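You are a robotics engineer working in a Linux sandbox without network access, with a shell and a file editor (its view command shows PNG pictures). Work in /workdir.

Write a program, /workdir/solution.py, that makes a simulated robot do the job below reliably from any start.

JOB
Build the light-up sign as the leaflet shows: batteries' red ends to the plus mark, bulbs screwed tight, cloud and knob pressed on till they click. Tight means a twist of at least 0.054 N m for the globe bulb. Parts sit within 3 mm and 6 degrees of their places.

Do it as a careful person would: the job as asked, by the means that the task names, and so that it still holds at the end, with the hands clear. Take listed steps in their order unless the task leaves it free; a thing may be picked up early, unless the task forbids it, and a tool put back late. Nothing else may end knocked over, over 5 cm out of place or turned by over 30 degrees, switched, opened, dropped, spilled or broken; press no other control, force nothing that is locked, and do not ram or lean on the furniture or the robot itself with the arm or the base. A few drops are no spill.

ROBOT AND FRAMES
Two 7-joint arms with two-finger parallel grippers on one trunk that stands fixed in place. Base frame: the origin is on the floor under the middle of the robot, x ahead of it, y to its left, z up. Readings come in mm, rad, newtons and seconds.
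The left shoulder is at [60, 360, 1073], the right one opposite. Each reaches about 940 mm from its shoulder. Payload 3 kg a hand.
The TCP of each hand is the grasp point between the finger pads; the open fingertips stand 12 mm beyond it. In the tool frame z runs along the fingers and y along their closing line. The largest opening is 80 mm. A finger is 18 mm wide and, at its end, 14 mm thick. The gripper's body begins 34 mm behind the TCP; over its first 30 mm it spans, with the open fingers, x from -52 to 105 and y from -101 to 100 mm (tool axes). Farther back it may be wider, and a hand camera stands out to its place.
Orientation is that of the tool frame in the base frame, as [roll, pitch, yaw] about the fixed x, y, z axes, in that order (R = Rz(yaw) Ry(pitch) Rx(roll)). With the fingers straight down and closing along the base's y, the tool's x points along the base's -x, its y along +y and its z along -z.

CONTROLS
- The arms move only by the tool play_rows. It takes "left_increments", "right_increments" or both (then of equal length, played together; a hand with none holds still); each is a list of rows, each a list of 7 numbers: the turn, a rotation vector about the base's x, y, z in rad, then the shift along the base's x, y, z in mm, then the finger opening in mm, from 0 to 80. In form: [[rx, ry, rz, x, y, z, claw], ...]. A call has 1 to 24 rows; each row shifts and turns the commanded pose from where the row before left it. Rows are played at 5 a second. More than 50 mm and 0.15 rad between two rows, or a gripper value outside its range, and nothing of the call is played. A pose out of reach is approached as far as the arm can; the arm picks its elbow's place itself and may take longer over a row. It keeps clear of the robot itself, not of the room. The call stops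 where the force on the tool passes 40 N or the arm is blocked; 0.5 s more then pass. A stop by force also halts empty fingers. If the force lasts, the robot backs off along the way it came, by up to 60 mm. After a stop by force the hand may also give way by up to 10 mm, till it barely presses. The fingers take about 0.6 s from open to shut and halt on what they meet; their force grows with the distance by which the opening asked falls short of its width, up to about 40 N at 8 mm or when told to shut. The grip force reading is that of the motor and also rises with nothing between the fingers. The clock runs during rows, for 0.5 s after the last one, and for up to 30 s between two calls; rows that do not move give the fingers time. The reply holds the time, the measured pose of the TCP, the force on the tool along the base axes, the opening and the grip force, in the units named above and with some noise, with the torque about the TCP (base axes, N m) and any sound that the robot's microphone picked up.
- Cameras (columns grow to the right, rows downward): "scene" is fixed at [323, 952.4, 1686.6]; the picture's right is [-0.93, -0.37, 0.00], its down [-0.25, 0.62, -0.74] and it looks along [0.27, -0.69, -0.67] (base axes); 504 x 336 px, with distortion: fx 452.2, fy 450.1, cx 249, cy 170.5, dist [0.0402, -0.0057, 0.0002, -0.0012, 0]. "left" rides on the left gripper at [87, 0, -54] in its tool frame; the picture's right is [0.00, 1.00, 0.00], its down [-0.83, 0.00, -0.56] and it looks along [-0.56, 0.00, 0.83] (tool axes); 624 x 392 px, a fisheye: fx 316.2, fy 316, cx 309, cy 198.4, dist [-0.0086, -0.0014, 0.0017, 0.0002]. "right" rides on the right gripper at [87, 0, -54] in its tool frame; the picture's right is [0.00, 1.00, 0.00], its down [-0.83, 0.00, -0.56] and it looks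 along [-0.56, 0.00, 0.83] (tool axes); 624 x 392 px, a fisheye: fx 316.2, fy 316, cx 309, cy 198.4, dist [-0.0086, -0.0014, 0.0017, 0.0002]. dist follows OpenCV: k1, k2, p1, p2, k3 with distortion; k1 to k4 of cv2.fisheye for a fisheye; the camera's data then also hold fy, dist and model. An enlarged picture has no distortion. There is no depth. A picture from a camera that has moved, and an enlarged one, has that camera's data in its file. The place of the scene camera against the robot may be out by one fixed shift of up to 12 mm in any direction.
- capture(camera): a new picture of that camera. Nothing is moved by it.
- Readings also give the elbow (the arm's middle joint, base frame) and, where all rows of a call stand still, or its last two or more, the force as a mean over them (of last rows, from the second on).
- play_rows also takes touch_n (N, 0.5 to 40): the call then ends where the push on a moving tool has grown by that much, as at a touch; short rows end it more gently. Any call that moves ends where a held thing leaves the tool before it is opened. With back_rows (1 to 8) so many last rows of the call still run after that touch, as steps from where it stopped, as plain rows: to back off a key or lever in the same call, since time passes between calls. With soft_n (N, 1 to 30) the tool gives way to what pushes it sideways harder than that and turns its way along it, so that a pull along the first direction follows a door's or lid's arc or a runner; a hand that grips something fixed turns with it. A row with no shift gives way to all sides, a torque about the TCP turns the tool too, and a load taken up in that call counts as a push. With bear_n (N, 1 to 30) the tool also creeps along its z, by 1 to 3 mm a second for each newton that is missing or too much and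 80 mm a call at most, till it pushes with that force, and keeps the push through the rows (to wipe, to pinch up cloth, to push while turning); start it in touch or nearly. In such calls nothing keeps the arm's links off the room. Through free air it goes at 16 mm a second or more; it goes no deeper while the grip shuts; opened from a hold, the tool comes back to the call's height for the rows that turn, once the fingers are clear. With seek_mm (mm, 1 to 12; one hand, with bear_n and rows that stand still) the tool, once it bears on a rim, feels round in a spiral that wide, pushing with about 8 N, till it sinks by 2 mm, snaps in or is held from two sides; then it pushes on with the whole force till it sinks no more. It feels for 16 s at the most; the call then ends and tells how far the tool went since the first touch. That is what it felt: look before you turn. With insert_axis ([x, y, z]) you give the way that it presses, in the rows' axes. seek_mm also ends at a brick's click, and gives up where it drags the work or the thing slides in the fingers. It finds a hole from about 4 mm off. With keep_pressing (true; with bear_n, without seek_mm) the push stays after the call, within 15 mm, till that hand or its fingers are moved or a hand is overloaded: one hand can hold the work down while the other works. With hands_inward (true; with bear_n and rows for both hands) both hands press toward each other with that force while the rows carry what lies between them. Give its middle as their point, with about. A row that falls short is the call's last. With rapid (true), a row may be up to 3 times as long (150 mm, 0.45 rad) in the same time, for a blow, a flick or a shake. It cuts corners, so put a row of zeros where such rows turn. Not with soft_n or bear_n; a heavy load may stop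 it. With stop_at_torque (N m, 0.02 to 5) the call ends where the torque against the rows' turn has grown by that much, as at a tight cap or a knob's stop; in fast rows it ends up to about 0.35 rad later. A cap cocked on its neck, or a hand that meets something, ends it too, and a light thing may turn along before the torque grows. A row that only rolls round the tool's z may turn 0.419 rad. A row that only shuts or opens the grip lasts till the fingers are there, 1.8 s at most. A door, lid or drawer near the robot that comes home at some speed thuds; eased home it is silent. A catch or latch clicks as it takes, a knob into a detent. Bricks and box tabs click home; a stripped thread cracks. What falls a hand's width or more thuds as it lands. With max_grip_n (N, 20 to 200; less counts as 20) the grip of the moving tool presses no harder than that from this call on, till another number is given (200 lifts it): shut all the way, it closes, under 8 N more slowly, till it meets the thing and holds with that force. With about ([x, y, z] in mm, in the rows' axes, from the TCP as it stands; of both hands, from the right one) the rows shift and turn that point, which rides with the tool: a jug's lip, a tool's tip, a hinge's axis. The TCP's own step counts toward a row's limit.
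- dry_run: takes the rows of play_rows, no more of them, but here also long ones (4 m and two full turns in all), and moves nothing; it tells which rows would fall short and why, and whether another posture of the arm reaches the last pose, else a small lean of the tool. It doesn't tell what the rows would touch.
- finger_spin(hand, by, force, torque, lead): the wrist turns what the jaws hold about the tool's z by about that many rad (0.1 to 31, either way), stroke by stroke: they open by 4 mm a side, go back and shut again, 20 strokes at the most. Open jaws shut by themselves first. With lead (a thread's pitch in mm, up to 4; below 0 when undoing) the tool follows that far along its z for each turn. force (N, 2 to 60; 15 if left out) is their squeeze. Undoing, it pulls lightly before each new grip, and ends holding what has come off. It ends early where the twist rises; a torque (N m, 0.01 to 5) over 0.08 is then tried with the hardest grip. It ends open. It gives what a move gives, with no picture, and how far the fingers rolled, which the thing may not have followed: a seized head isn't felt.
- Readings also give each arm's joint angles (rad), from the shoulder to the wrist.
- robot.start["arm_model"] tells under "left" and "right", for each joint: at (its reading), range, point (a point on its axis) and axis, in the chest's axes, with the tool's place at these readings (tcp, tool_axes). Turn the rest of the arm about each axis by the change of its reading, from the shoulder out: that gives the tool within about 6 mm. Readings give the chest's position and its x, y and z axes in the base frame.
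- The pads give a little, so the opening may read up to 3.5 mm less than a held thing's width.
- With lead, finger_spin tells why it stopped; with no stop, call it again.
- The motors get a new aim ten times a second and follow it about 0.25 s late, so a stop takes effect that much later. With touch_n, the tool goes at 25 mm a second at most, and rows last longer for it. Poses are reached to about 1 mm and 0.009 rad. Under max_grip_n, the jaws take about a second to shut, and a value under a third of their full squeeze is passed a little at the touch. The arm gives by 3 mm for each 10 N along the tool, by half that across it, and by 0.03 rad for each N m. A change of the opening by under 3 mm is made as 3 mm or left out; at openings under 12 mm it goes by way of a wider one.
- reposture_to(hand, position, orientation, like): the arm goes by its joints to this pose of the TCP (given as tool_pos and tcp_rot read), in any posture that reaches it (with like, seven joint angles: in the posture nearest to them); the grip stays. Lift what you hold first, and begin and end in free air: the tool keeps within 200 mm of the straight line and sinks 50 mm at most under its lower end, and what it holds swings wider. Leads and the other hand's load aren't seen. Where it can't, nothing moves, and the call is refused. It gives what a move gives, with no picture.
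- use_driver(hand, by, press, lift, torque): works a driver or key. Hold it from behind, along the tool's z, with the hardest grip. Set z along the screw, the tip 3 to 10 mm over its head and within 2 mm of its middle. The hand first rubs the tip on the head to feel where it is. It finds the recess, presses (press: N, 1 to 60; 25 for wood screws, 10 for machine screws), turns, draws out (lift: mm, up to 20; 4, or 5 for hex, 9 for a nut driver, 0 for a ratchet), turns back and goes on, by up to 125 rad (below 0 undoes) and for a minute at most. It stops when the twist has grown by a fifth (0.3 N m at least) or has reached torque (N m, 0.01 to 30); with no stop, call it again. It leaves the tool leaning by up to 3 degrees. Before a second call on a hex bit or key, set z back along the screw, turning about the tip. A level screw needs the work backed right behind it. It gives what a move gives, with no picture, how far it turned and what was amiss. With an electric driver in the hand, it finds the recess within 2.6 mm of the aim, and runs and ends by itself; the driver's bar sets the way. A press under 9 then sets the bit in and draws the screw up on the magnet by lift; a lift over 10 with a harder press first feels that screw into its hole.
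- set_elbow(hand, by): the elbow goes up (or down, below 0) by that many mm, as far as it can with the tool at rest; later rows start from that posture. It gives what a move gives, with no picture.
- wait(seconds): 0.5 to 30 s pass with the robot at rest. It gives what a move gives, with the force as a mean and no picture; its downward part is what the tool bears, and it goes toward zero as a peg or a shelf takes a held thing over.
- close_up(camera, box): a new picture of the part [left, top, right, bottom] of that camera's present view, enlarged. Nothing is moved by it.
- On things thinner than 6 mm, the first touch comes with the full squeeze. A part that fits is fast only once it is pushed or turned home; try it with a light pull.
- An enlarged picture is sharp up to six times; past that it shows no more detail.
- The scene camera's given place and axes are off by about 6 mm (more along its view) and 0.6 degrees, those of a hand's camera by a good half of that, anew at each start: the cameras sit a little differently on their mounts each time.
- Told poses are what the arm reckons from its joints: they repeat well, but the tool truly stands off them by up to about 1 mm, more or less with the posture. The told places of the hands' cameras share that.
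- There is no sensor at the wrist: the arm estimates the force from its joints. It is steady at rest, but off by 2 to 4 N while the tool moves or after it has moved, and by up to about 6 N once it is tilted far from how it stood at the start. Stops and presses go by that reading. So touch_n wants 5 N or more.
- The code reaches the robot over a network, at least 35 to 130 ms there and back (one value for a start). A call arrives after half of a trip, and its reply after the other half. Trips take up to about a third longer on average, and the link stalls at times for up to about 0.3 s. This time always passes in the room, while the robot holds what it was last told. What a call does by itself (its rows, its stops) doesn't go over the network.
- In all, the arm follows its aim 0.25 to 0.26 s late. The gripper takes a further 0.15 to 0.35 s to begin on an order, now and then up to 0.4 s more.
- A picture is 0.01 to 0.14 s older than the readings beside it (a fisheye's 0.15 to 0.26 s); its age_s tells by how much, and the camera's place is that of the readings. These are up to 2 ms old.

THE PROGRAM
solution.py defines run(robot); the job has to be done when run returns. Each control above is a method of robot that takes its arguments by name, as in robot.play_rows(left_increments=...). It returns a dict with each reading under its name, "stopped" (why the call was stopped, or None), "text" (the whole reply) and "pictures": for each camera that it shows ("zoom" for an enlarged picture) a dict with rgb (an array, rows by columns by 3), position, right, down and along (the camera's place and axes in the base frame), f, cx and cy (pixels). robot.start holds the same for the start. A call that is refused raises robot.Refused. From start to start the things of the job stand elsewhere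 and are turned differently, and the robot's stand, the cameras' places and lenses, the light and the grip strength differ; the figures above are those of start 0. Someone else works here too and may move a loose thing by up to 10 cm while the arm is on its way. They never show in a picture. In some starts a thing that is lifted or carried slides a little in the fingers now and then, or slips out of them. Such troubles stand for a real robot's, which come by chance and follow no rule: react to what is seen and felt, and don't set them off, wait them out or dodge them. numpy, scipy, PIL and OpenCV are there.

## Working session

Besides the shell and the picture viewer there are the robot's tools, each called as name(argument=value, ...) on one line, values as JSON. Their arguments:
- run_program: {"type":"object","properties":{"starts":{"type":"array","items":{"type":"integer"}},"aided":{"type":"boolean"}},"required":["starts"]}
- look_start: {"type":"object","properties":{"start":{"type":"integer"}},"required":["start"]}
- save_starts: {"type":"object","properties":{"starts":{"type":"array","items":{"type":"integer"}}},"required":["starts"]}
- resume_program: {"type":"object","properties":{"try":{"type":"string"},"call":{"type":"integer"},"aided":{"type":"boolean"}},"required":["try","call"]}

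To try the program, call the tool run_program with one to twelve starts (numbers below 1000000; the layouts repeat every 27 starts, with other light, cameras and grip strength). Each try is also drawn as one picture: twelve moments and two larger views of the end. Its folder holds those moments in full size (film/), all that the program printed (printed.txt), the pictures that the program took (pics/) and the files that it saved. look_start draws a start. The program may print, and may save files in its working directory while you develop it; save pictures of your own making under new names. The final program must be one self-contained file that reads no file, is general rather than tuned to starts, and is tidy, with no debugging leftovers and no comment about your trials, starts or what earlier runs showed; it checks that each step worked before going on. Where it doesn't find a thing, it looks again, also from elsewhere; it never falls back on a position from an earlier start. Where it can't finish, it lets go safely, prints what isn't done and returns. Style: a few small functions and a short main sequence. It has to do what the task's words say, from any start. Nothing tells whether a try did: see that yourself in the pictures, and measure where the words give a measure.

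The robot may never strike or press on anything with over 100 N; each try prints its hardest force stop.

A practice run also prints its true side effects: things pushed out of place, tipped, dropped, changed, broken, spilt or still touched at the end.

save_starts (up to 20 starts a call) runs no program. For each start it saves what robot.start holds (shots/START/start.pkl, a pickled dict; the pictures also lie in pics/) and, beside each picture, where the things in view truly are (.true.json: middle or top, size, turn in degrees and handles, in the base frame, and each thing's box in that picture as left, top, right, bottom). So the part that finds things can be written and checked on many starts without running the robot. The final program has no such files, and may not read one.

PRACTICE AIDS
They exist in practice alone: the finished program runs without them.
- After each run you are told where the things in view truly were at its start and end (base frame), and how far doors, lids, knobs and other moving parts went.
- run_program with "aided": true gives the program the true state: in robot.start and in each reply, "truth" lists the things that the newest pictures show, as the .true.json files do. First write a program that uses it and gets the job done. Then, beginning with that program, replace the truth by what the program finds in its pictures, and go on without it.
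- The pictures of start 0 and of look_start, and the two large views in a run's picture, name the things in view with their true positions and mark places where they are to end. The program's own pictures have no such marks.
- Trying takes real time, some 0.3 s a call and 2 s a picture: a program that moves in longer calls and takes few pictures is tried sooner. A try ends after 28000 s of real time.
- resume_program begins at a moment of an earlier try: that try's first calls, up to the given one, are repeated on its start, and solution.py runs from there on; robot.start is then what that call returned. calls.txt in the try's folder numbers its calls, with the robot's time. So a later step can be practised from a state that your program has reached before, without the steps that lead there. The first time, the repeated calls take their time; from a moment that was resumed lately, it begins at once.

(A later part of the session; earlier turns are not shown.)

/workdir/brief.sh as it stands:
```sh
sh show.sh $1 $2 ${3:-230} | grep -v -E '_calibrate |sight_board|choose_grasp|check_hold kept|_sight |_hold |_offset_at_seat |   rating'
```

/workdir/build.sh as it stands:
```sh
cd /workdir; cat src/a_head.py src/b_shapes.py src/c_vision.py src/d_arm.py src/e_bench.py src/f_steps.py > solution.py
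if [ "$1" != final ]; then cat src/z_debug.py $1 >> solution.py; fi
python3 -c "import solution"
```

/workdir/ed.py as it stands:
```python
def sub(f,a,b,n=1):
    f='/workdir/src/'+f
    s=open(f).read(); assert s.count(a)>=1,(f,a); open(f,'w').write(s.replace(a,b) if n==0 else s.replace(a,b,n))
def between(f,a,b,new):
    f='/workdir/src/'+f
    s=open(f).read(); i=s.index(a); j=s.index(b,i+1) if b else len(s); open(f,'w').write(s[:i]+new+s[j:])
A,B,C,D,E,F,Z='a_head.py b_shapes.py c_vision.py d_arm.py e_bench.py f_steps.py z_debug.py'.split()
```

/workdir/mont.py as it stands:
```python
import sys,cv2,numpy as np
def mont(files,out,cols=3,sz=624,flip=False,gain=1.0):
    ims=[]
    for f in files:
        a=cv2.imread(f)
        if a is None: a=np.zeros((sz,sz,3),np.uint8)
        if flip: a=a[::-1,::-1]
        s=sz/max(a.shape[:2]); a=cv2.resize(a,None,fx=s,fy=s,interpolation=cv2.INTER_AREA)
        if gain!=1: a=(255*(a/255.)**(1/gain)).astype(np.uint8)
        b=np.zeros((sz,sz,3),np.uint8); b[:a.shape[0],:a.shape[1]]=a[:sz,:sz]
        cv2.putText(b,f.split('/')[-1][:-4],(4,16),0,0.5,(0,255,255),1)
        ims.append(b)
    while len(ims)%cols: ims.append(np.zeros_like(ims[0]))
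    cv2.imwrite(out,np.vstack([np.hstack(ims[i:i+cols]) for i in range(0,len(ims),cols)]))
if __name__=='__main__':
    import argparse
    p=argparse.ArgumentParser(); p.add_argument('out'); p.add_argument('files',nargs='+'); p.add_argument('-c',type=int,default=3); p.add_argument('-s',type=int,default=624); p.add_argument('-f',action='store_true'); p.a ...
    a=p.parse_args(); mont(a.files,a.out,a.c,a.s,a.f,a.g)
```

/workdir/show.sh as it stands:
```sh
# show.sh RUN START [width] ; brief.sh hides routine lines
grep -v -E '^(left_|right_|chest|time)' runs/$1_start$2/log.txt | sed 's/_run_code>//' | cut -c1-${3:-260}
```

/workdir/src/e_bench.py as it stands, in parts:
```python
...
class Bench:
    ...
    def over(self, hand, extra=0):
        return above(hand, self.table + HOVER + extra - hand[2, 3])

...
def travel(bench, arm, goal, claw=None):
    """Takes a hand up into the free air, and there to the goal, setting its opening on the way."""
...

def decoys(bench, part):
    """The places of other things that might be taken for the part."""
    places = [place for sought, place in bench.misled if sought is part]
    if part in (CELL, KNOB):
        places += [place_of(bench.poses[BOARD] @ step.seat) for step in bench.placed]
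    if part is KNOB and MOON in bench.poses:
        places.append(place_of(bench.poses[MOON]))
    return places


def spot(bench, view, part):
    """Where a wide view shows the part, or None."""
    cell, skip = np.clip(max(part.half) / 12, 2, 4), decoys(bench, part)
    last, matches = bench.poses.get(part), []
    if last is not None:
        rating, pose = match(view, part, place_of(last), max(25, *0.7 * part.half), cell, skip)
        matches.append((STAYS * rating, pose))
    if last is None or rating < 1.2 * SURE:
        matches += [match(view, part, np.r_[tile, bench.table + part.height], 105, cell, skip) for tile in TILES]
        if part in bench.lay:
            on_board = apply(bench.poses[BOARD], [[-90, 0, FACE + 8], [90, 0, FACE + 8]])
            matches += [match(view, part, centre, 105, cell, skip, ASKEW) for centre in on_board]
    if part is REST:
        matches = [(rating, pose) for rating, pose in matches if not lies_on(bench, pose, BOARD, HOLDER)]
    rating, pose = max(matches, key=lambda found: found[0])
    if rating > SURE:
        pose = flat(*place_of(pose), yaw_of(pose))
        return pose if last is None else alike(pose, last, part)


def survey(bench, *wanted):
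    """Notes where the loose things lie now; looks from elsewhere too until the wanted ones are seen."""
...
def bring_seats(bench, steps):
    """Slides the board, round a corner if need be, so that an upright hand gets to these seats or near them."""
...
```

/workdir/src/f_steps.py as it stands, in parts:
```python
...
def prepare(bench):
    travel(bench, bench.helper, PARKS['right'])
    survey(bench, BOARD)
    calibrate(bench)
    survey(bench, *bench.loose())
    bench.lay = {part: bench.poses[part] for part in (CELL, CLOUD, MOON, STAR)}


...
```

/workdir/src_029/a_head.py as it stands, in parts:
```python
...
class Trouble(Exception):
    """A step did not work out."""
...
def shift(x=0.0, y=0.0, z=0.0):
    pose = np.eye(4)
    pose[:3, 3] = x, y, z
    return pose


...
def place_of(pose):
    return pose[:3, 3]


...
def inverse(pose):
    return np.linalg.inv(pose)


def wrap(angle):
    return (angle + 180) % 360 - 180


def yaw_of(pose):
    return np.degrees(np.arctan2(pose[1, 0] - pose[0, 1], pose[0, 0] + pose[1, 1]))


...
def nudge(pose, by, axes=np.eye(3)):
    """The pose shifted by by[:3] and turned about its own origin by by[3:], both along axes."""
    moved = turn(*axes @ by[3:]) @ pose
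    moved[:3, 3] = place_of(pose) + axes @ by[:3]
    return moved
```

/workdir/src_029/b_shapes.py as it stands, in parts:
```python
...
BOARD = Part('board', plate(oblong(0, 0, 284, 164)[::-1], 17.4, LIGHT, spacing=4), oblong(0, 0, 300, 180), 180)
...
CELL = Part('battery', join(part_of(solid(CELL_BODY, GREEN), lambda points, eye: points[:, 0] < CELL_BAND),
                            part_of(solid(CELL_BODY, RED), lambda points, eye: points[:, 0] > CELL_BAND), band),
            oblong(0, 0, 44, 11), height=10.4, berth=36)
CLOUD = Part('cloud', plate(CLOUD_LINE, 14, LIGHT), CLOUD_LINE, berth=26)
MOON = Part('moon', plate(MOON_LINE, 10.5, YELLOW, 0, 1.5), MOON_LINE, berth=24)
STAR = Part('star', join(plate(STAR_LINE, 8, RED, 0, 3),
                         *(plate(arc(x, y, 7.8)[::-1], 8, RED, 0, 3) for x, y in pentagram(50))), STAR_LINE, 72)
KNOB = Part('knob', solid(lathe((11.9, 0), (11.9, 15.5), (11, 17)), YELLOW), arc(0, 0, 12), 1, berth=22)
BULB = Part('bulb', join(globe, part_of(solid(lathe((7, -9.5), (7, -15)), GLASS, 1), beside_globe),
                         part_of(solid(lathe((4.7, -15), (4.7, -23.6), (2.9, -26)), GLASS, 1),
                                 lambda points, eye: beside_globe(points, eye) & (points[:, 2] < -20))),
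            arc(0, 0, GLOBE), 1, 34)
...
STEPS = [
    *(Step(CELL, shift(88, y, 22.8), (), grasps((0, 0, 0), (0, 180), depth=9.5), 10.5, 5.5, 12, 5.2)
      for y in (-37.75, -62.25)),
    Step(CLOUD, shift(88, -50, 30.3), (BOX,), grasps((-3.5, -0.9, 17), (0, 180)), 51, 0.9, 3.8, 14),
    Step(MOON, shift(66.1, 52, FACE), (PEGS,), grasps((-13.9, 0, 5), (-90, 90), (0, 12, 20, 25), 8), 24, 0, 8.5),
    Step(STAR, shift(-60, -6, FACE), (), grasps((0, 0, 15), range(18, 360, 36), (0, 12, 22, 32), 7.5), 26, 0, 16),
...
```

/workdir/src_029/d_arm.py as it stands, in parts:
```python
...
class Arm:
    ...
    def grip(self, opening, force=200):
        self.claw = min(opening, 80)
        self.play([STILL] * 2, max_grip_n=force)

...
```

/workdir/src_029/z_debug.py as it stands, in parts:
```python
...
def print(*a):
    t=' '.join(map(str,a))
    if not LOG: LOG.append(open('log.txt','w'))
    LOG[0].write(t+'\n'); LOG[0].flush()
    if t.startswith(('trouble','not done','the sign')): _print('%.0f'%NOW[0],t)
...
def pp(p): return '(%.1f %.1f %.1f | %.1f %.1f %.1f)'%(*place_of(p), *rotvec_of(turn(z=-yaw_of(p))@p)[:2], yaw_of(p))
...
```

```bash
cd /workdir; grep -h 'rating knob' runs/02[58]_*/log.txt runs/03[12]_*/log.txt | awk '{print $3}' | sort | uniq -c | head -12
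python - <<'EOF'
from ed import *
sub(F,'for part in (CELL, CLOUD, MOON, STAR)}','for part in (CELL, CLOUD, MOON, STAR, KNOB)}')
EOF
cat > src/y_knob.py <<'EOF'


# ---- knob drop test (dev)
import random
DROPS={}; _insert=insert; _fp=fit_part; _prep=prepare
def prepare(bench):
    _prep(bench); random.seed(int(1000*bench.poses[BOARD][0,3]))
def insert(bench,step,hold,seat):
    arm=bench.arm; n=DROPS.get(step,0)
    if step.part is KNOB and n<4:
        DROPS[step]=n+1
        a=bench.over(arm.pose); b=bench.over(bench.poses[BOARD]@seat@inverse(hold),20)
        f=random.uniform(.55,1); g=nudge(a,f*np.r_[place_of(b)-place_of(a),0,0,wrap(yaw_of(b)-yaw_of(a))])
        travel(bench,arm,g); arm.grip(60)
        raise Trouble('INJECTED drop of %s at %s'%(step.part.name,pp(inverse(bench.poses[BOARD])@arm.pose)))
    _insert(bench,step,hold,seat)
def persist(bench,action,*arguments):
    left=4
    while left:
        try: action(bench,*arguments); return True
        except Trouble as t:
            print('trouble:',t); left=4 if 'INJ' in str(t) else left-1
    return False
def fit_part(bench,step):
    if step.part in (CELL,BULB,STAR): return
    _fp(bench,step)
EOF
sh build.sh src/y_knob.py
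```

```text
      1 0.79
      3 0.80
     14 0.81
     15 0.82
      1 0.83
```

run_program(starts=[46,171,15,43,48,162,41,42])

```text
start 46: the program ran to its end; ended at 362 s after 210 calls; force stops 0; side effects: none; picture: runs/033_start46/film.png
truly, at the start (base frame, mm): sign board middle [801.0, 80.0, 757.0], turned -88.0 degrees; large star middle [806.0, 370.0, 751.0], turned -97.0 degrees; crescent moon middle [632.0, 334.0, 745.0], turned -105.0 degrees; globe bulb middle [703.0, -119.0, 767.0], turned -98.0 degrees; globe bulb middle [757.0, -127.0, 767.0], turned -98.0 degrees; globe bulb middle [812.0, -134.0, 767.0], turned -98.0 degrees; globe bulb middle [866.0, -142.0, 767.0], turned -98.0 degrees; globe bulb middle [921.0, -150.0, 767.0], turned -98.0 degrees; small battery middle [604.0, 50.0, 751.0], turned -85.0 degrees; small battery middle [645.0, 53.0, 751.0], turned -85.0 degrees; cloud cover middle [603.0, 202.0, 747.0], turned -92.0 degrees; dimmer knob middle [672.0, -56.0, 748.0], turned -86.0 degrees; bulb holder middle [812.0, -134.0, 749.0], turned -98.0 degrees; battery rest middle [625.0, 51.0, 744.0], turned -85.0 degrees
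truly, at the end (base frame, mm): sign board middle [792.0, 139.0, 757.0], turned -93.0 degrees; large star middle [806.0, 370.0, 751.0], turned -97.0 degrees; crescent moon middle [840.0, 76.0, 759.0], turned -93.0 degrees; globe bulb middle [703.0, -119.0, 767.0], turned -98.0 degrees; globe bulb middle [757.0, -127.0, 767.0], turned -98.0 degrees; globe bulb middle [812.0, -134.0, 767.0], turned -98.0 degrees; globe bulb middle [866.0, -142.0, 767.0], turned -98.0 degrees; globe bulb middle [921.0, -150.0, 767.0], turned -98.0 degrees; small battery middle [604.0, 50.0, 751.0], turned -85.0 degrees; small battery middle [645.0, 53.0, 751.0], turned -85.0 degrees; cloud cover middle [738.0, 55.0, 777.0], turned -93.0 degrees; dimmer knob middle [762.0, -58.0, 748.0], turned 109.0 degrees
235 trouble: INJECTED drop of knob at (149.8 -5.0 116.2 | -0.2 0.1 16.3)
251 trouble: the fingers do not get down by the knob
269 trouble: the fingers do not get down by the knob
289 trouble: the fingers do not get down by the knob
309 trouble: the fingers do not get down by the knob
339 trouble: the board is not back in its place
344 trouble: the board is not back in its place
349 trouble: the board is not back in its place
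354 trouble: the board is not back in its place
362 not done: battery, battery, star, bulb, bulb, bulb, bulb, bulb, knob, board back in its place

start 171: the program ran to its end; ended at 503 s after 315 calls; force stops 0; side effects: none; picture: runs/033_start171/film.png
truly, at the start (base frame, mm): sign board middle [772.0, 66.0, 757.0], turned -90.0 degrees; large star middle [813.0, 318.0, 751.0], turned -80.0 degrees; crescent moon middle [618.0, 271.0, 745.0], turned -122.0 degrees; globe bulb middle [586.0, -160.0, 767.0], turned -89.0 degrees; globe bulb middle [641.0, -159.0, 767.0], turned -89.0 degrees; globe bulb middle [696.0, -158.0, 767.0], turned -89.0 degrees; globe bulb middle [751.0, -157.0, 767.0], turned -89.0 degrees; globe bulb middle [806.0, -156.0, 767.0], turned -89.0 degrees; small battery middle [603.0, 83.0, 751.0], turned -74.0 degrees; small battery middle [644.0, 94.0, 751.0], turned -74.0 degrees; cloud cover middle [606.0, 181.0, 747.0], turned -91.0 degrees; dimmer knob middle [569.0, 22.0, 748.0], turned -89.0 degrees; battery rest middle [623.0, 89.0, 744.0], turned -74.0 degrees; bulb holder middle [696.0, -158.0, 749.0], turned -89.0 degrees
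truly, at the end (base frame, mm): sign board middle [772.0, 69.0, 757.0], turned -90.0 degrees; large star middle [813.0, 318.0, 751.0], turned -80.0 degrees; crescent moon middle [824.0, 8.0, 759.0], turned -90.0 degrees; globe bulb middle [586.0, -160.0, 767.0], turned -89.0 degrees; globe bulb middle [641.0, -159.0, 767.0], turned -89.0 degrees; globe bulb middle [696.0, -158.0, 767.0], turned -89.0 degrees; globe bulb middle [751.0, -157.0, 767.0], turned -89.0 degrees; globe bulb middle [806.0, -156.0, 767.0], turned -89.0 degrees; small battery middle [603.0, 83.0, 751.0], turned -74.0 degrees; small battery middle [644.0, 94.0, 751.0], turned -74.0 degrees; cloud cover middle [723.0, -19.0, 777.0], turned -90.0 degrees; dimmer knob middle [797.0, -62.0, 766.0], turned 63.0 degrees
130 trouble: the moon is not well in the fingers
204 trouble: INJECTED drop of knob at (110.8 6.6 120.6 | 0.4 0.3 25.8)
238 trouble: the knob lay askew
263 trouble: INJECTED drop of knob at (108.1 -47.9 115.6 | 0.3 0.3 18.2)
292 trouble: the knob lay askew
317 trouble: INJECTED drop of knob at (108.5 -50.9 115.2 | 0.1 0.3 20.8)
326 trouble: the knob is not where it was
339 trouble: the hand does not get there
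370 trouble: the knob lay askew
394 trouble: INJECTED drop of knob at (109.4 -24.0 118.6 | 0.1 0.1 23.3)
411 trouble: the hand does not get there
426 trouble: the hand does not get there
451 trouble: the knob lay askew
467 trouble: the hand does not get there
503 not done: battery, battery, star, bulb, bulb, bulb, bulb, bulb, knob

start 15: the program ran to its end; ended at 776 s after 449 calls; force stops 0; side effects: none; picture: runs/033_start15/film.png
truly, at the start (base frame, mm): sign board middle [814.0, 65.0, 757.0], turned -97.0 degrees; large star middle [786.0, 389.0, 751.0], turned -67.0 degrees; crescent moon middle [602.0, 354.0, 745.0], turned -120.0 degrees; globe bulb middle [609.0, -152.0, 767.0], turned -86.0 degrees; globe bulb middle [663.0, -149.0, 767.0], turned -86.0 degrees; globe bulb middle [718.0, -145.0, 767.0], turned -86.0 degrees; globe bulb middle [773.0, -141.0, 767.0], turned -86.0 degrees; globe bulb middle [828.0, -138.0, 767.0], turned -86.0 degrees; small battery middle [599.0, 68.0, 751.0], turned -72.0 degrees; small battery middle [639.0, 81.0, 751.0], turned -72.0 degrees; cloud cover middle [637.0, 169.0, 747.0], turned -81.0 degrees; dimmer knob middle [591.0, -57.0, 748.0], turned -101.0 degrees; bulb holder middle [718.0, -145.0, 749.0], turned -86.0 degrees; battery rest middle [619.0, 75.0, 744.0], turned -72.0 degrees
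truly, at the end (base frame, mm): sign board middle [815.0, 67.0, 757.0], turned -96.0 degrees; large star middle [786.0, 389.0, 751.0], turned -67.0 degrees; crescent moon middle [860.0, 2.0, 759.0], turned -96.0 degrees; globe bulb middle [609.0, -152.0, 767.0], turned -86.0 degrees; globe bulb middle [663.0, -149.0, 767.0], turned -86.0 degrees; globe bulb middle [718.0, -145.0, 767.0], turned -86.0 degrees; globe bulb middle [773.0, -141.0, 767.0], turned -86.0 degrees; globe bulb middle [828.0, -138.0, 767.0], turned -86.0 degrees; small battery middle [599.0, 68.0, 751.0], turned -72.0 degrees; small battery middle [639.0, 81.0, 751.0], turned -72.0 degrees; cloud cover middle [756.0, -15.0, 777.0], turned -96.0 degrees; dimmer knob middle [834.0, -46.0, 762.0], turned -138.0 degrees
195 trouble: INJECTED drop of knob at (126.0 27.9 122.5 | -0.2 -0.2 27.1)
196 trouble: the knob does not sit in its place
226 trouble: the knob lay askew
251 trouble: INJECTED drop of knob at (148.1 -15.6 118.3 | 0.0 -0.4 20.7)
275 trouble: INJECTED drop of knob at (112.3 49.6 124.0 | 0.1 -0.1 14.9)
278 trouble: the knob does not sit in its place
307 trouble: the knob lay askew
327 trouble: the knob is not well in the fingers
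353 trouble: INJECTED drop of knob at (138.6 14.2 120.6 | 0.2 0.2 15.6)
384 trouble: the knob lay askew
509 trouble: the hand does not get there
622 trouble: the hand does not get there
714 trouble: the knob does not sit in its place
776 not done: battery, battery, star, bulb, bulb, bulb, bulb, bulb, knob

start 43: the program ran to its end; ended at 355 s after 222 calls; force stops 0; side effects: none; picture: runs/033_start43/film.png
truly, at the start (base frame, mm): sign board middle [796.0, 56.0, 757.0], turned -92.0 degrees; large star middle [763.0, 353.0, 751.0], turned -99.0 degrees; crescent moon middle [614.0, 373.0, 745.0], turned -81.0 degrees; globe bulb middle [637.0, -162.0, 767.0], turned -84.0 degrees; globe bulb middle [691.0, -157.0, 767.0], turned -84.0 degrees; globe bulb middle [746.0, -151.0, 767.0], turned -84.0 degrees; globe bulb middle [801.0, -145.0, 767.0], turned -84.0 degrees; globe bulb middle [855.0, -139.0, 767.0], turned -84.0 degrees; small battery middle [599.0, 50.0, 751.0], turned -61.0 degrees; small battery middle [635.0, 70.0, 751.0], turned -61.0 degrees; cloud cover middle [635.0, 187.0, 747.0], turned -108.0 degrees; dimmer knob middle [580.0, -19.0, 748.0], turned -115.0 degrees; bulb holder middle [746.0, -151.0, 749.0], turned -84.0 degrees; battery rest middle [617.0, 60.0, 744.0], turned -61.0 degrees
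truly, at the end (base frame, mm): sign board middle [795.0, 120.0, 757.0], turned -92.0 degrees; large star middle [763.0, 353.0, 751.0], turned -99.0 degrees; crescent moon middle [844.0, 58.0, 759.0], turned -91.0 degrees; globe bulb middle [637.0, -162.0, 767.0], turned -84.0 degrees; globe bulb middle [691.0, -157.0, 767.0], turned -84.0 degrees; globe bulb middle [746.0, -151.0, 767.0], turned -84.0 degrees; globe bulb middle [801.0, -145.0, 767.0], turned -84.0 degrees; globe bulb middle [855.0, -139.0, 767.0], turned -84.0 degrees; small battery middle [599.0, 50.0, 751.0], turned -61.0 degrees; small battery middle [635.0, 70.0, 751.0], turned -61.0 degrees; cloud cover middle [742.0, 34.0, 777.0], turned -93.0 degrees; dimmer knob middle [787.0, -71.0, 748.0], turned -136.0 degrees
210 trouble: the hand does not get there
243 trouble: the hand does not get there
269 trouble: INJECTED drop of knob at (121.6 -25.0 119.1 | 0.1 -0.1 15.2)
279 trouble: the hand does not get there
291 trouble: the hand does not get there
304 trouble: the hand does not get there
315 trouble: the hand does not get there
342 trouble: the board is not back in its place
345 trouble: the board is not back in its place
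347 trouble: the board is not back in its place
350 trouble: the board is not back in its place
355 not done: battery, battery, star, bulb, bulb, bulb, bulb, bulb, knob, board back in its place

start 48: the program ran to its end; ended at 427 s after 264 calls; force stops 0; side effects: none; picture: runs/033_start48/film.png
truly, at the start (base frame, mm): sign board middle [795.0, 84.0, 757.0], turned -91.0 degrees; large star middle [845.0, 375.0, 751.0], turned -75.0 degrees; crescent moon middle [593.0, 365.0, 745.0], turned -131.0 degrees; globe bulb middle [675.0, -123.0, 767.0], turned -96.0 degrees; globe bulb middle [729.0, -129.0, 767.0], turned -96.0 degrees; globe bulb middle [784.0, -134.0, 767.0], turned -96.0 degrees; globe bulb middle [839.0, -140.0, 767.0], turned -96.0 degrees; globe bulb middle [894.0, -145.0, 767.0], turned -96.0 degrees; small battery middle [572.0, 56.0, 751.0], turned -66.0 degrees; small battery middle [610.0, 73.0, 751.0], turned -66.0 degrees; cloud cover middle [636.0, 233.0, 747.0], turned -103.0 degrees; dimmer knob middle [622.0, -45.0, 748.0], turned -78.0 degrees; battery rest middle [591.0, 65.0, 744.0], turned -66.0 degrees; bulb holder middle [784.0, -134.0, 749.0], turned -96.0 degrees
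truly, at the end (base frame, mm): sign board middle [795.0, 86.0, 757.0], turned -91.0 degrees; large star middle [845.0, 375.0, 751.0], turned -75.0 degrees; crescent moon middle [845.0, 25.0, 759.0], turned -91.0 degrees; globe bulb middle [675.0, -123.0, 767.0], turned -96.0 degrees; globe bulb middle [729.0, -129.0, 767.0], turned -96.0 degrees; globe bulb middle [784.0, -134.0, 767.0], turned -96.0 degrees; globe bulb middle [839.0, -140.0, 767.0], turned -96.0 degrees; globe bulb middle [894.0, -145.0, 767.0], turned -96.0 degrees; small battery middle [572.0, 56.0, 751.0], turned -66.0 degrees; small battery middle [610.0, 73.0, 751.0], turned -66.0 degrees; cloud cover middle [744.0, -1.0, 777.0], turned -91.0 degrees; dimmer knob middle [624.0, -50.0, 752.0], turned -46.0 degrees
175 trouble: INJECTED drop of knob at (112.3 50.6 125.0 | 0.2 -0.1 14.9)
177 trouble: the knob does not sit in its place
208 trouble: the knob lay askew
233 trouble: INJECTED drop of knob at (134.5 7.0 120.0 | 0.2 -0.2 15.5)
263 trouble: the knob lay askew
290 trouble: INJECTED drop of knob at (151.3 -23.4 115.8 | 0.2 0.2 18.1)
321 trouble: the knob lay askew
354 trouble: the knob lay askew
379 trouble: the knob lay askew
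391 trouble: the knob is not where it was
427 not done: battery, battery, star, bulb, bulb, bulb, bulb, bulb, knob

start 162: the program ran to its end; ended at 352 s after 216 calls; force stops 0; side effects: none; picture: runs/033_start162/film.png
truly, at the start (base frame, mm): sign board middle [825.0, 69.0, 757.0], turned -84.0 degrees; large star middle [755.0, 353.0, 751.0], turned -87.0 degrees; crescent moon middle [603.0, 304.0, 745.0], turned -107.0 degrees; globe bulb middle [608.0, -132.0, 767.0], turned -96.0 degrees; globe bulb middle [663.0, -138.0, 767.0], turned -96.0 degrees; globe bulb middle [717.0, -143.0, 767.0], turned -96.0 degrees; globe bulb middle [772.0, -149.0, 767.0], turned -96.0 degrees; globe bulb middle [827.0, -154.0, 767.0], turned -96.0 degrees; small battery middle [601.0, 42.0, 751.0], turned -69.0 degrees; small battery middle [640.0, 57.0, 751.0], turned -69.0 degrees; cloud cover middle [616.0, 159.0, 747.0], turned -61.0 degrees; dimmer knob middle [630.0, -33.0, 748.0], turned -99.0 degrees; bulb holder middle [717.0, -143.0, 749.0], turned -96.0 degrees; battery rest middle [621.0, 49.0, 744.0], turned -69.0 degrees
truly, at the end (base frame, mm): sign board middle [825.0, 76.0, 757.0], turned -84.0 degrees; large star middle [755.0, 353.0, 751.0], turned -87.0 degrees; crescent moon middle [883.0, 22.0, 759.0], turned -84.0 degrees; globe bulb middle [608.0, -132.0, 767.0], turned -96.0 degrees; globe bulb middle [663.0, -138.0, 767.0], turned -96.0 degrees; globe bulb middle [717.0, -143.0, 767.0], turned -96.0 degrees; globe bulb middle [772.0, -149.0, 767.0], turned -96.0 degrees; globe bulb middle [827.0, -154.0, 767.0], turned -96.0 degrees; small battery middle [601.0, 42.0, 751.0], turned -69.0 degrees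; small battery middle [640.0, 57.0, 751.0], turned -69.0 degrees; cloud cover middle [785.0, -16.0, 777.0], turned -84.0 degrees; dimmer knob middle [812.0, -56.0, 762.0], turned -100.0 degrees
246 trouble: the hand does not get there
271 trouble: INJECTED drop of knob at (122.1 -11.3 118.5 | 0.2 -0.1 14.6)
281 trouble: the hand does not get there
294 trouble: the hand does not get there
305 trouble: the hand does not get there
317 trouble: the hand does not get there
352 not done: battery, battery, star, bulb, bulb, bulb, bulb, bulb, knob

start 41: the program ran to its end; ended at 476 s after 290 calls; force stops 0; side effects: none; picture: runs/033_start41/film.png
truly, at the start (base frame, mm): sign board middle [785.0, 59.0, 757.0], turned -88.0 degrees; large star middle [787.0, 358.0, 751.0], turned -64.0 degrees; crescent moon middle [631.0, 281.0, 745.0], turned -115.0 degrees; globe bulb middle [572.0, -144.0, 767.0], turned -95.0 degrees; globe bulb middle [627.0, -148.0, 767.0], turned -95.0 degrees; globe bulb middle [681.0, -153.0, 767.0], turned -95.0 degrees; globe bulb middle [736.0, -157.0, 767.0], turned -95.0 degrees; globe bulb middle [791.0, -162.0, 767.0], turned -95.0 degrees; small battery middle [597.0, 53.0, 751.0], turned -109.0 degrees; small battery middle [637.0, 39.0, 751.0], turned -109.0 degrees; cloud cover middle [614.0, 186.0, 747.0], turned -89.0 degrees; dimmer knob middle [648.0, -38.0, 748.0], turned -112.0 degrees; bulb holder middle [681.0, -153.0, 749.0], turned -95.0 degrees; battery rest middle [617.0, 46.0, 744.0], turned -109.0 degrees
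truly, at the end (base frame, mm): sign board middle [785.0, 62.0, 757.0], turned -87.0 degrees; large star middle [787.0, 358.0, 751.0], turned -64.0 degrees; crescent moon middle [840.0, 5.0, 759.0], turned -87.0 degrees; globe bulb middle [572.0, -144.0, 767.0], turned -95.0 degrees; globe bulb middle [627.0, -148.0, 767.0], turned -95.0 degrees; globe bulb middle [681.0, -153.0, 767.0], turned -95.0 degrees; globe bulb middle [736.0, -157.0, 767.0], turned -95.0 degrees; globe bulb middle [791.0, -162.0, 767.0], turned -95.0 degrees; small battery middle [597.0, 53.0, 751.0], turned -109.0 degrees; small battery middle [637.0, 39.0, 751.0], turned -109.0 degrees; cloud cover middle [739.0, -28.0, 777.0], turned -87.0 degrees; dimmer knob middle [779.0, -32.0, 762.0], turned 95.0 degrees
225 trouble: INJECTED drop of knob at (120.0 12.6 120.6 | 0.1 -0.2 -8.6)
299 trouble: the knob lay askew
327 trouble: INJECTED drop of knob at (128.7 14.2 119.4 | 0.1 -0.2 24.1)
356 trouble: the knob lay askew
383 trouble: INJECTED drop of knob at (134.5 -2.5 118.2 | -0.1 0.1 21.6)
400 trouble: the hand does not get there
411 trouble: the hand does not get there
420 trouble: the knob is not where it was
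442 trouble: the hand does not get there
476 not done: battery, battery, star, bulb, bulb, bulb, bulb, bulb, knob

start 42: the program ran to its end; ended at 290 s after 172 calls; force stops 0; side effects: none; picture: runs/033_start42/film.png
truly, at the start (base frame, mm): sign board middle [814.0, 65.0, 757.0], turned -97.0 degrees; large star middle [786.0, 389.0, 751.0], turned -67.0 degrees; crescent moon middle [602.0, 355.0, 745.0], turned -120.0 degrees; globe bulb middle [609.0, -152.0, 767.0], turned -86.0 degrees; globe bulb middle [664.0, -148.0, 767.0], turned -86.0 degrees; globe bulb middle [718.0, -145.0, 767.0], turned -86.0 degrees; globe bulb middle [773.0, -141.0, 767.0], turned -86.0 degrees; globe bulb middle [828.0, -137.0, 767.0], turned -86.0 degrees; small battery middle [599.0, 68.0, 751.0], turned -72.0 degrees; small battery middle [639.0, 81.0, 751.0], turned -72.0 degrees; cloud cover middle [636.0, 169.0, 747.0], turned -81.0 degrees; dimmer knob middle [591.0, -57.0, 748.0], turned -101.0 degrees; battery rest middle [619.0, 75.0, 744.0], turned -72.0 degrees; bulb holder middle [718.0, -145.0, 749.0], turned -86.0 degrees
truly, at the end (base frame, mm): sign board middle [813.0, 67.0, 757.0], turned -96.0 degrees; large star middle [786.0, 389.0, 751.0], turned -67.0 degrees; crescent moon middle [858.0, 1.0, 759.0], turned -95.0 degrees; globe bulb middle [609.0, -152.0, 767.0], turned -86.0 degrees; globe bulb middle [664.0, -148.0, 767.0], turned -86.0 degrees; globe bulb middle [718.0, -145.0, 767.0], turned -86.0 degrees; globe bulb middle [773.0, -141.0, 767.0], turned -86.0 degrees; globe bulb middle [828.0, -137.0, 767.0], turned -86.0 degrees; small battery middle [599.0, 68.0, 751.0], turned -72.0 degrees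; small battery middle [639.0, 81.0, 751.0], turned -72.0 degrees; cloud cover middle [754.0, -15.0, 777.0], turned -96.0 degrees; dimmer knob middle [847.0, -28.0, 766.0], turned -4.0 degrees
208 trouble: INJECTED drop of knob at (140.5 1.7 120.2 | 0.1 -0.1 23.6)
219 trouble: the hand does not get there
231 trouble: the hand does not get there
243 trouble: the hand does not get there
254 trouble: the hand does not get there
290 not done: battery, battery, star, bulb, bulb, bulb, bulb, bulb, knob
```

```bash
cd /workdir; for s in 46 48 42; do echo "== $s"; sh show.sh 033 $s 210 | tac | sed '/INJECTED/q' | tac | grep -v 'ratings\|sight_board\|out of reach' | head -22; done; F=""; for s in 46 171 15 43 48 162 41 42; do F="$F $(ls runs/033_start$s/*_sight.jpg | tail -1)"; done; python mont.py /tmp/k.png $F -c 4 -s 300
```

```text
== 46
trouble: INJECTED drop of knob at (149.8 -5.0 116.2 | -0.2 0.1 16.3)
238.1 survey board(767 137 -93) rest(624 50 95) star(799 369 47) knob(747 -49 0) battery(603 48 -86) holder(811 -138 82) [3.3s]
238.1 best_stand board (767.3 137.1 740.4 | 0.0 0.0 -93.3) -> (767.3 137.1 740.4 | 0.0 0.0 -93.3) cost 36.2 [0.3s]
238.1 best_stand board (767.3 137.1 740.4 | 0.0 0.0 -93.3) -> (767.3 137.1 740.4 | 0.0 0.0 -93.3) cost 36.2 [0.3s]
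238.1 choose_grasp knob room 18 (746.7 -49.5 779.4 | 0.0 0.0 -75.0) roll 1 short 9 seat (812.8 21.3 775.7 | 0.0 0.0 -78.3) short 35 [0.0s]
   rating knob 0.82
245.7 sight knob (762.0 -59.1 740.4 | 0.0 0.0 -0.1) [0.1s]
trouble: the fingers do not get down by the knob
256.1 survey board(767 137 -93) rest(624 50 95) star(799 369 47) knob(747 -49 0) battery(603 49 -85) holder(812 -137 81) [3.6s]
256.1 best_stand board (767.3 137.2 740.4 | 0.0 0.0 -93.3) -> (767.3 137.2 740.4 | 0.0 0.0 -93.3) cost 36.2 [0.3s]
256.1 best_stand board (767.3 137.2 740.4 | 0.0 0.0 -93.3) -> (767.3 137.2 740.4 | 0.0 0.0 -93.3) cost 36.2 [0.3s]
256.1 choose_grasp knob room 18 (746.8 -49.4 780.4 | 0.0 0.0 -74.6) roll 1 short 9 seat (812.8 21.5 775.7 | 0.0 0.0 -78.3) short 35 [0.0s]
   rating knob 0.81
263.9 sight knob (762.1 -58.9 740.4 | 0.0 0.0 0.1) [0.1s]
trouble: the fingers do not get down by the knob
275.7 survey board(767 137 -93) rest(624 50 95) star(799 370 47) knob(746 -49 -0) battery(603 49 -85) holder(812 -137 81) [3.7s]
275.7 best_stand board (767.1 137.3 740.4 | 0.0 0.0 -93.3) -> (767.1 137.3 740.4 | 0.0 0.0 -93.3) cost 35.9 [0.3s]
275.7 best_stand board (767.1 137.3 740.4 | 0.0 0.0 -93.3) -> (767.1 137.3 740.4 | 0.0 0.0 -93.3) cost 35.9 [0.3s]
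275.7 choose_grasp knob room 19 (746.4 -49.4 780.3 | 0.0 0.0 -75.0) roll 1 short 8 seat (812.6 21.6 775.7 | 0.0 0.0 -78.3) short 35 [0.0s]
   rating knob 0.81
283.9 sight knob (762.2 -59.2 740.4 | 0.0 0.0 0.3) [0.1s]
trouble: the fingers do not get down by the knob
== 48
trouble: INJECTED drop of knob at (151.3 -23.4 115.8 | 0.2 0.2 18.1)
293.6 survey board(752 146 -93) holder(783 -138 84) rest(590 63 114) star(839 370 69) knob(720 -65 1) battery(610 72 -67) [1.3s]
293.6 best_stand board (751.9 145.9 740.0 | 0.0 0.0 -92.7) -> (751.9 145.9 740.0 | 0.0 0.0 -92.7) cost 19.7 [0.3s]
293.6 best_stand board (751.9 145.9 740.0 | 0.0 0.0 -92.7) -> (751.9 145.9 740.0 | 0.0 0.0 -92.7) cost 19.7 [0.3s]
293.6 choose_grasp knob room 27 (720.0 -64.6 758.0 | 0.0 0.0 -74.1) roll 4 short 0 seat (798.5 30.6 775.3 | 0.0 0.0 -77.7) short 18 [0.0s]
   rating knob 0.46
   rating knob 0.46
   rating knob 0.40
   rating knob 0.18
   rating knob 0.15
   rating knob 0.09
299.2 sight knob (718.4 -55.7 744.1 | 30.6 -8.5 2.7) [1.5s]
308.5 shut_on True 23.0 of 24.0 at (717.5 -60.8 760.0 | -0.1 -0.1 -102.4) [0.0s]
   317.9 put_back>feel>move (624.2 -47.6 760.2 | -0.1 0.1 -101.9) F[ 1.6 -0.6  0.9] op 23.0: stopped in row 18 (left hand): TOUCH
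321.4 retrieve (624.1 -48.9 759.9 | 0.3 -0.3 -102.4) [0.0s]
trouble: the knob lay askew
327.3 survey board(752 146 -93) holder(782 -138 84) rest(590 63 113) star(839 370 69) knob(623 -51 3) battery(610 72 -67) [0.8s]
327.3 best_stand board (751.9 145.9 740.0 | 0.0 0.0 -92.7) -> (751.9 145.9 740.0 | 0.0 0.0 -92.7) cost 19.7 [0.3s]
327.3 best_stand board (751.9 145.9 740.0 | 0.0 0.0 -92.7) -> (751.9 145.9 740.0 | 0.0 0.0 -92.7) cost 19.7 [0.3s]
327.3 choose_grasp knob room 40 (622.7 -51.1 758.0 | 0.0 0.0 -86.9) roll -6 short 0 seat (798.6 30.6 775.3 | 0.0 0.0 -62.7) short 18 [0.0s]
   rating knob 0.42
   rating knob 0.42
== 42
trouble: INJECTED drop of knob at (140.5 1.7 120.2 | 0.1 -0.1 23.6)
211.5 survey board(760 152 -96) holder(717 -146 93) rest(618 74 107) star(780 387 5) knob(813 52 -0) battery(598 68 -71) [1.2s]
211.5 best_stand board (759.5 151.7 740.8 | 0.0 0.0 -95.8) -> (759.5 151.7 740.8 | 0.0 0.0 -95.8) cost 19.5 [0.3s]
211.5 best_stand board (759.5 151.7 740.8 | 0.0 0.0 -95.8) -> (759.5 151.7 740.8 | 0.0 0.0 -95.8) cost 19.5 [0.3s]
211.5 choose_grasp knob room 5 (812.6 52.3 758.8 | 0.0 0.0 -30.1) roll 37 short 25 seat (799.9 34.0 776.1 | 0.0 0.0 -65.8) short 18 [0.0s]
trouble: the hand does not get there
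223.8 survey board(760 152 -96) holder(719 -146 93) rest(619 74 107) star(780 386 5) knob(813 52 -0) battery(598 68 -71) [0.8s]
223.8 best_stand board (759.8 151.7 740.8 | 0.0 0.0 -95.7) -> (759.8 151.7 740.8 | 0.0 0.0 -95.7) cost 19.7 [0.3s]
223.8 best_stand board (759.8 151.7 740.8 | 0.0 0.0 -95.7) -> (759.8 151.7 740.8 | 0.0 0.0 -95.7) cost 19.7 [0.3s]
223.8 choose_grasp knob room 6 (812.5 52.5 758.8 | 0.0 0.0 -30.2) roll 37 short 25 seat (800.3 34.0 776.1 | 0.0 0.0 -65.7) short 18 [0.0s]
trouble: the hand does not get there
235.9 survey board(760 152 -96) holder(720 -146 93) rest(619 74 107) star(780 387 5) knob(813 52 -0) battery(599 68 -71) [0.8s]
235.9 best_stand board (759.9 151.6 740.8 | 0.0 0.0 -95.7) -> (759.9 151.6 740.8 | 0.0 0.0 -95.7) cost 19.9 [0.3s]
235.9 best_stand board (759.9 151.6 740.8 | 0.0 0.0 -95.7) -> (759.9 151.6 740.8 | 0.0 0.0 -95.7) cost 19.9 [0.3s]
235.9 choose_grasp knob room 13 (813.4 52.3 758.8 | 0.0 0.0 -15.0) roll 52 short 26 seat (800.4 33.9 776.1 | 0.0 0.0 -80.7) short 19 [0.0s]
trouble: the hand does not get there
247.0 survey board(760 152 -96) holder(720 -146 93) rest(619 74 107) star(781 387 5) knob(813 52 -0) battery(599 68 -71) [0.8s]
247.0 best_stand board (760.1 151.7 740.8 | 0.0 0.0 -95.8) -> (760.1 151.7 740.8 | 0.0 0.0 -95.8) cost 19.9 [0.3s]
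247.0 best_stand board (760.1 151.7 740.8 | 0.0 0.0 -95.8) -> (760.1 151.7 740.8 | 0.0 0.0 -95.8) cost 19.9 [0.3s]
247.0 choose_grasp knob room 5 (813.1 52.2 758.8 | 0.0 0.0 -30.1) roll 37 short 25 seat (800.5 34.1 776.1 | 0.0 0.0 -65.8) short 19 [0.0s]
trouble: the hand does not get there
257.9 survey board(760 152 -96) holder(719 -145 93) rest(619 74 107) star(780 387 5) knob(813 52 -0) battery(598 68 -71) [0.8s]
```

View /tmp/k.png

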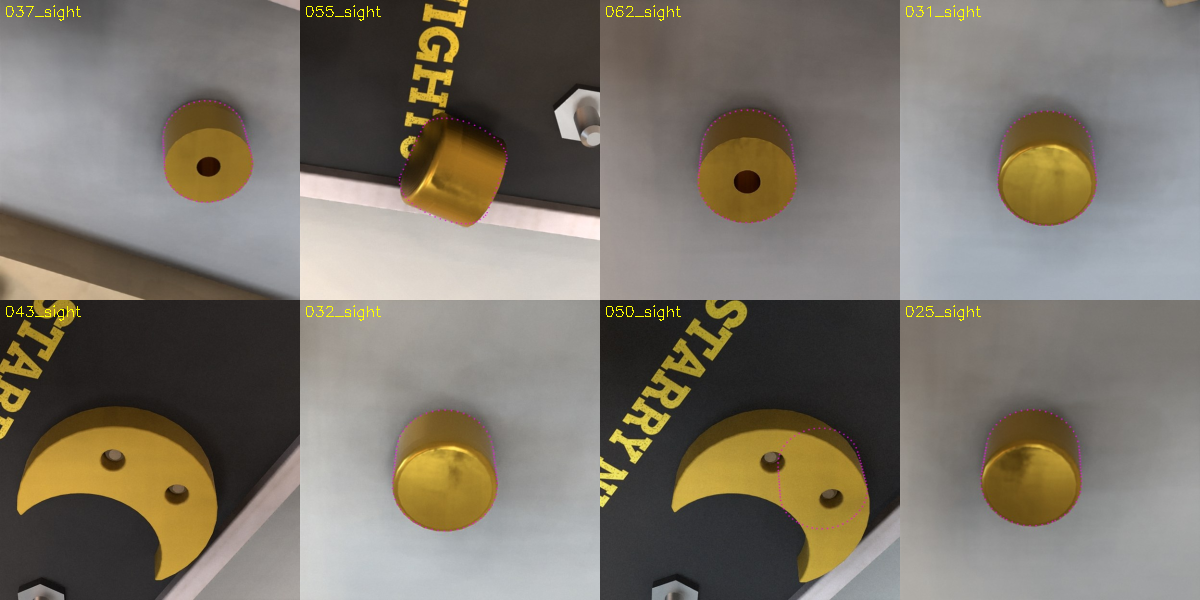

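```bash
cd /workdir; python - <<'EOF'
from ed import *
between(E,'def decoys(','def spot(','''def decoys(bench, part):
    """The places of other things that might be taken for the part."""
    places = [place for sought, place in bench.misled if sought is part]
    others = [bench.poses[BOARD] @ step.seat for step in bench.placed]
    if part is CELL:
        places += [place_of(other) for other in others]
    if part is KNOB:
        others += [pose for thing, pose in bench.poses.items() if thing is MOON]
        places += [place_of(other @ shift(y=side)) for other in others for side in (-10, 10)]
    return places


''')
sub('y_knob.py','''    if step.part in (CELL,BULB,STAR): return
''','''    if step is STEPS[5]: survey(bench,BOARD); bring_seats(bench,STEPS[5:])
    if step.part in (CELL,BULB): return
''')
EOF
sh build.sh src/y_knob.py
```

```text
(no output)
```

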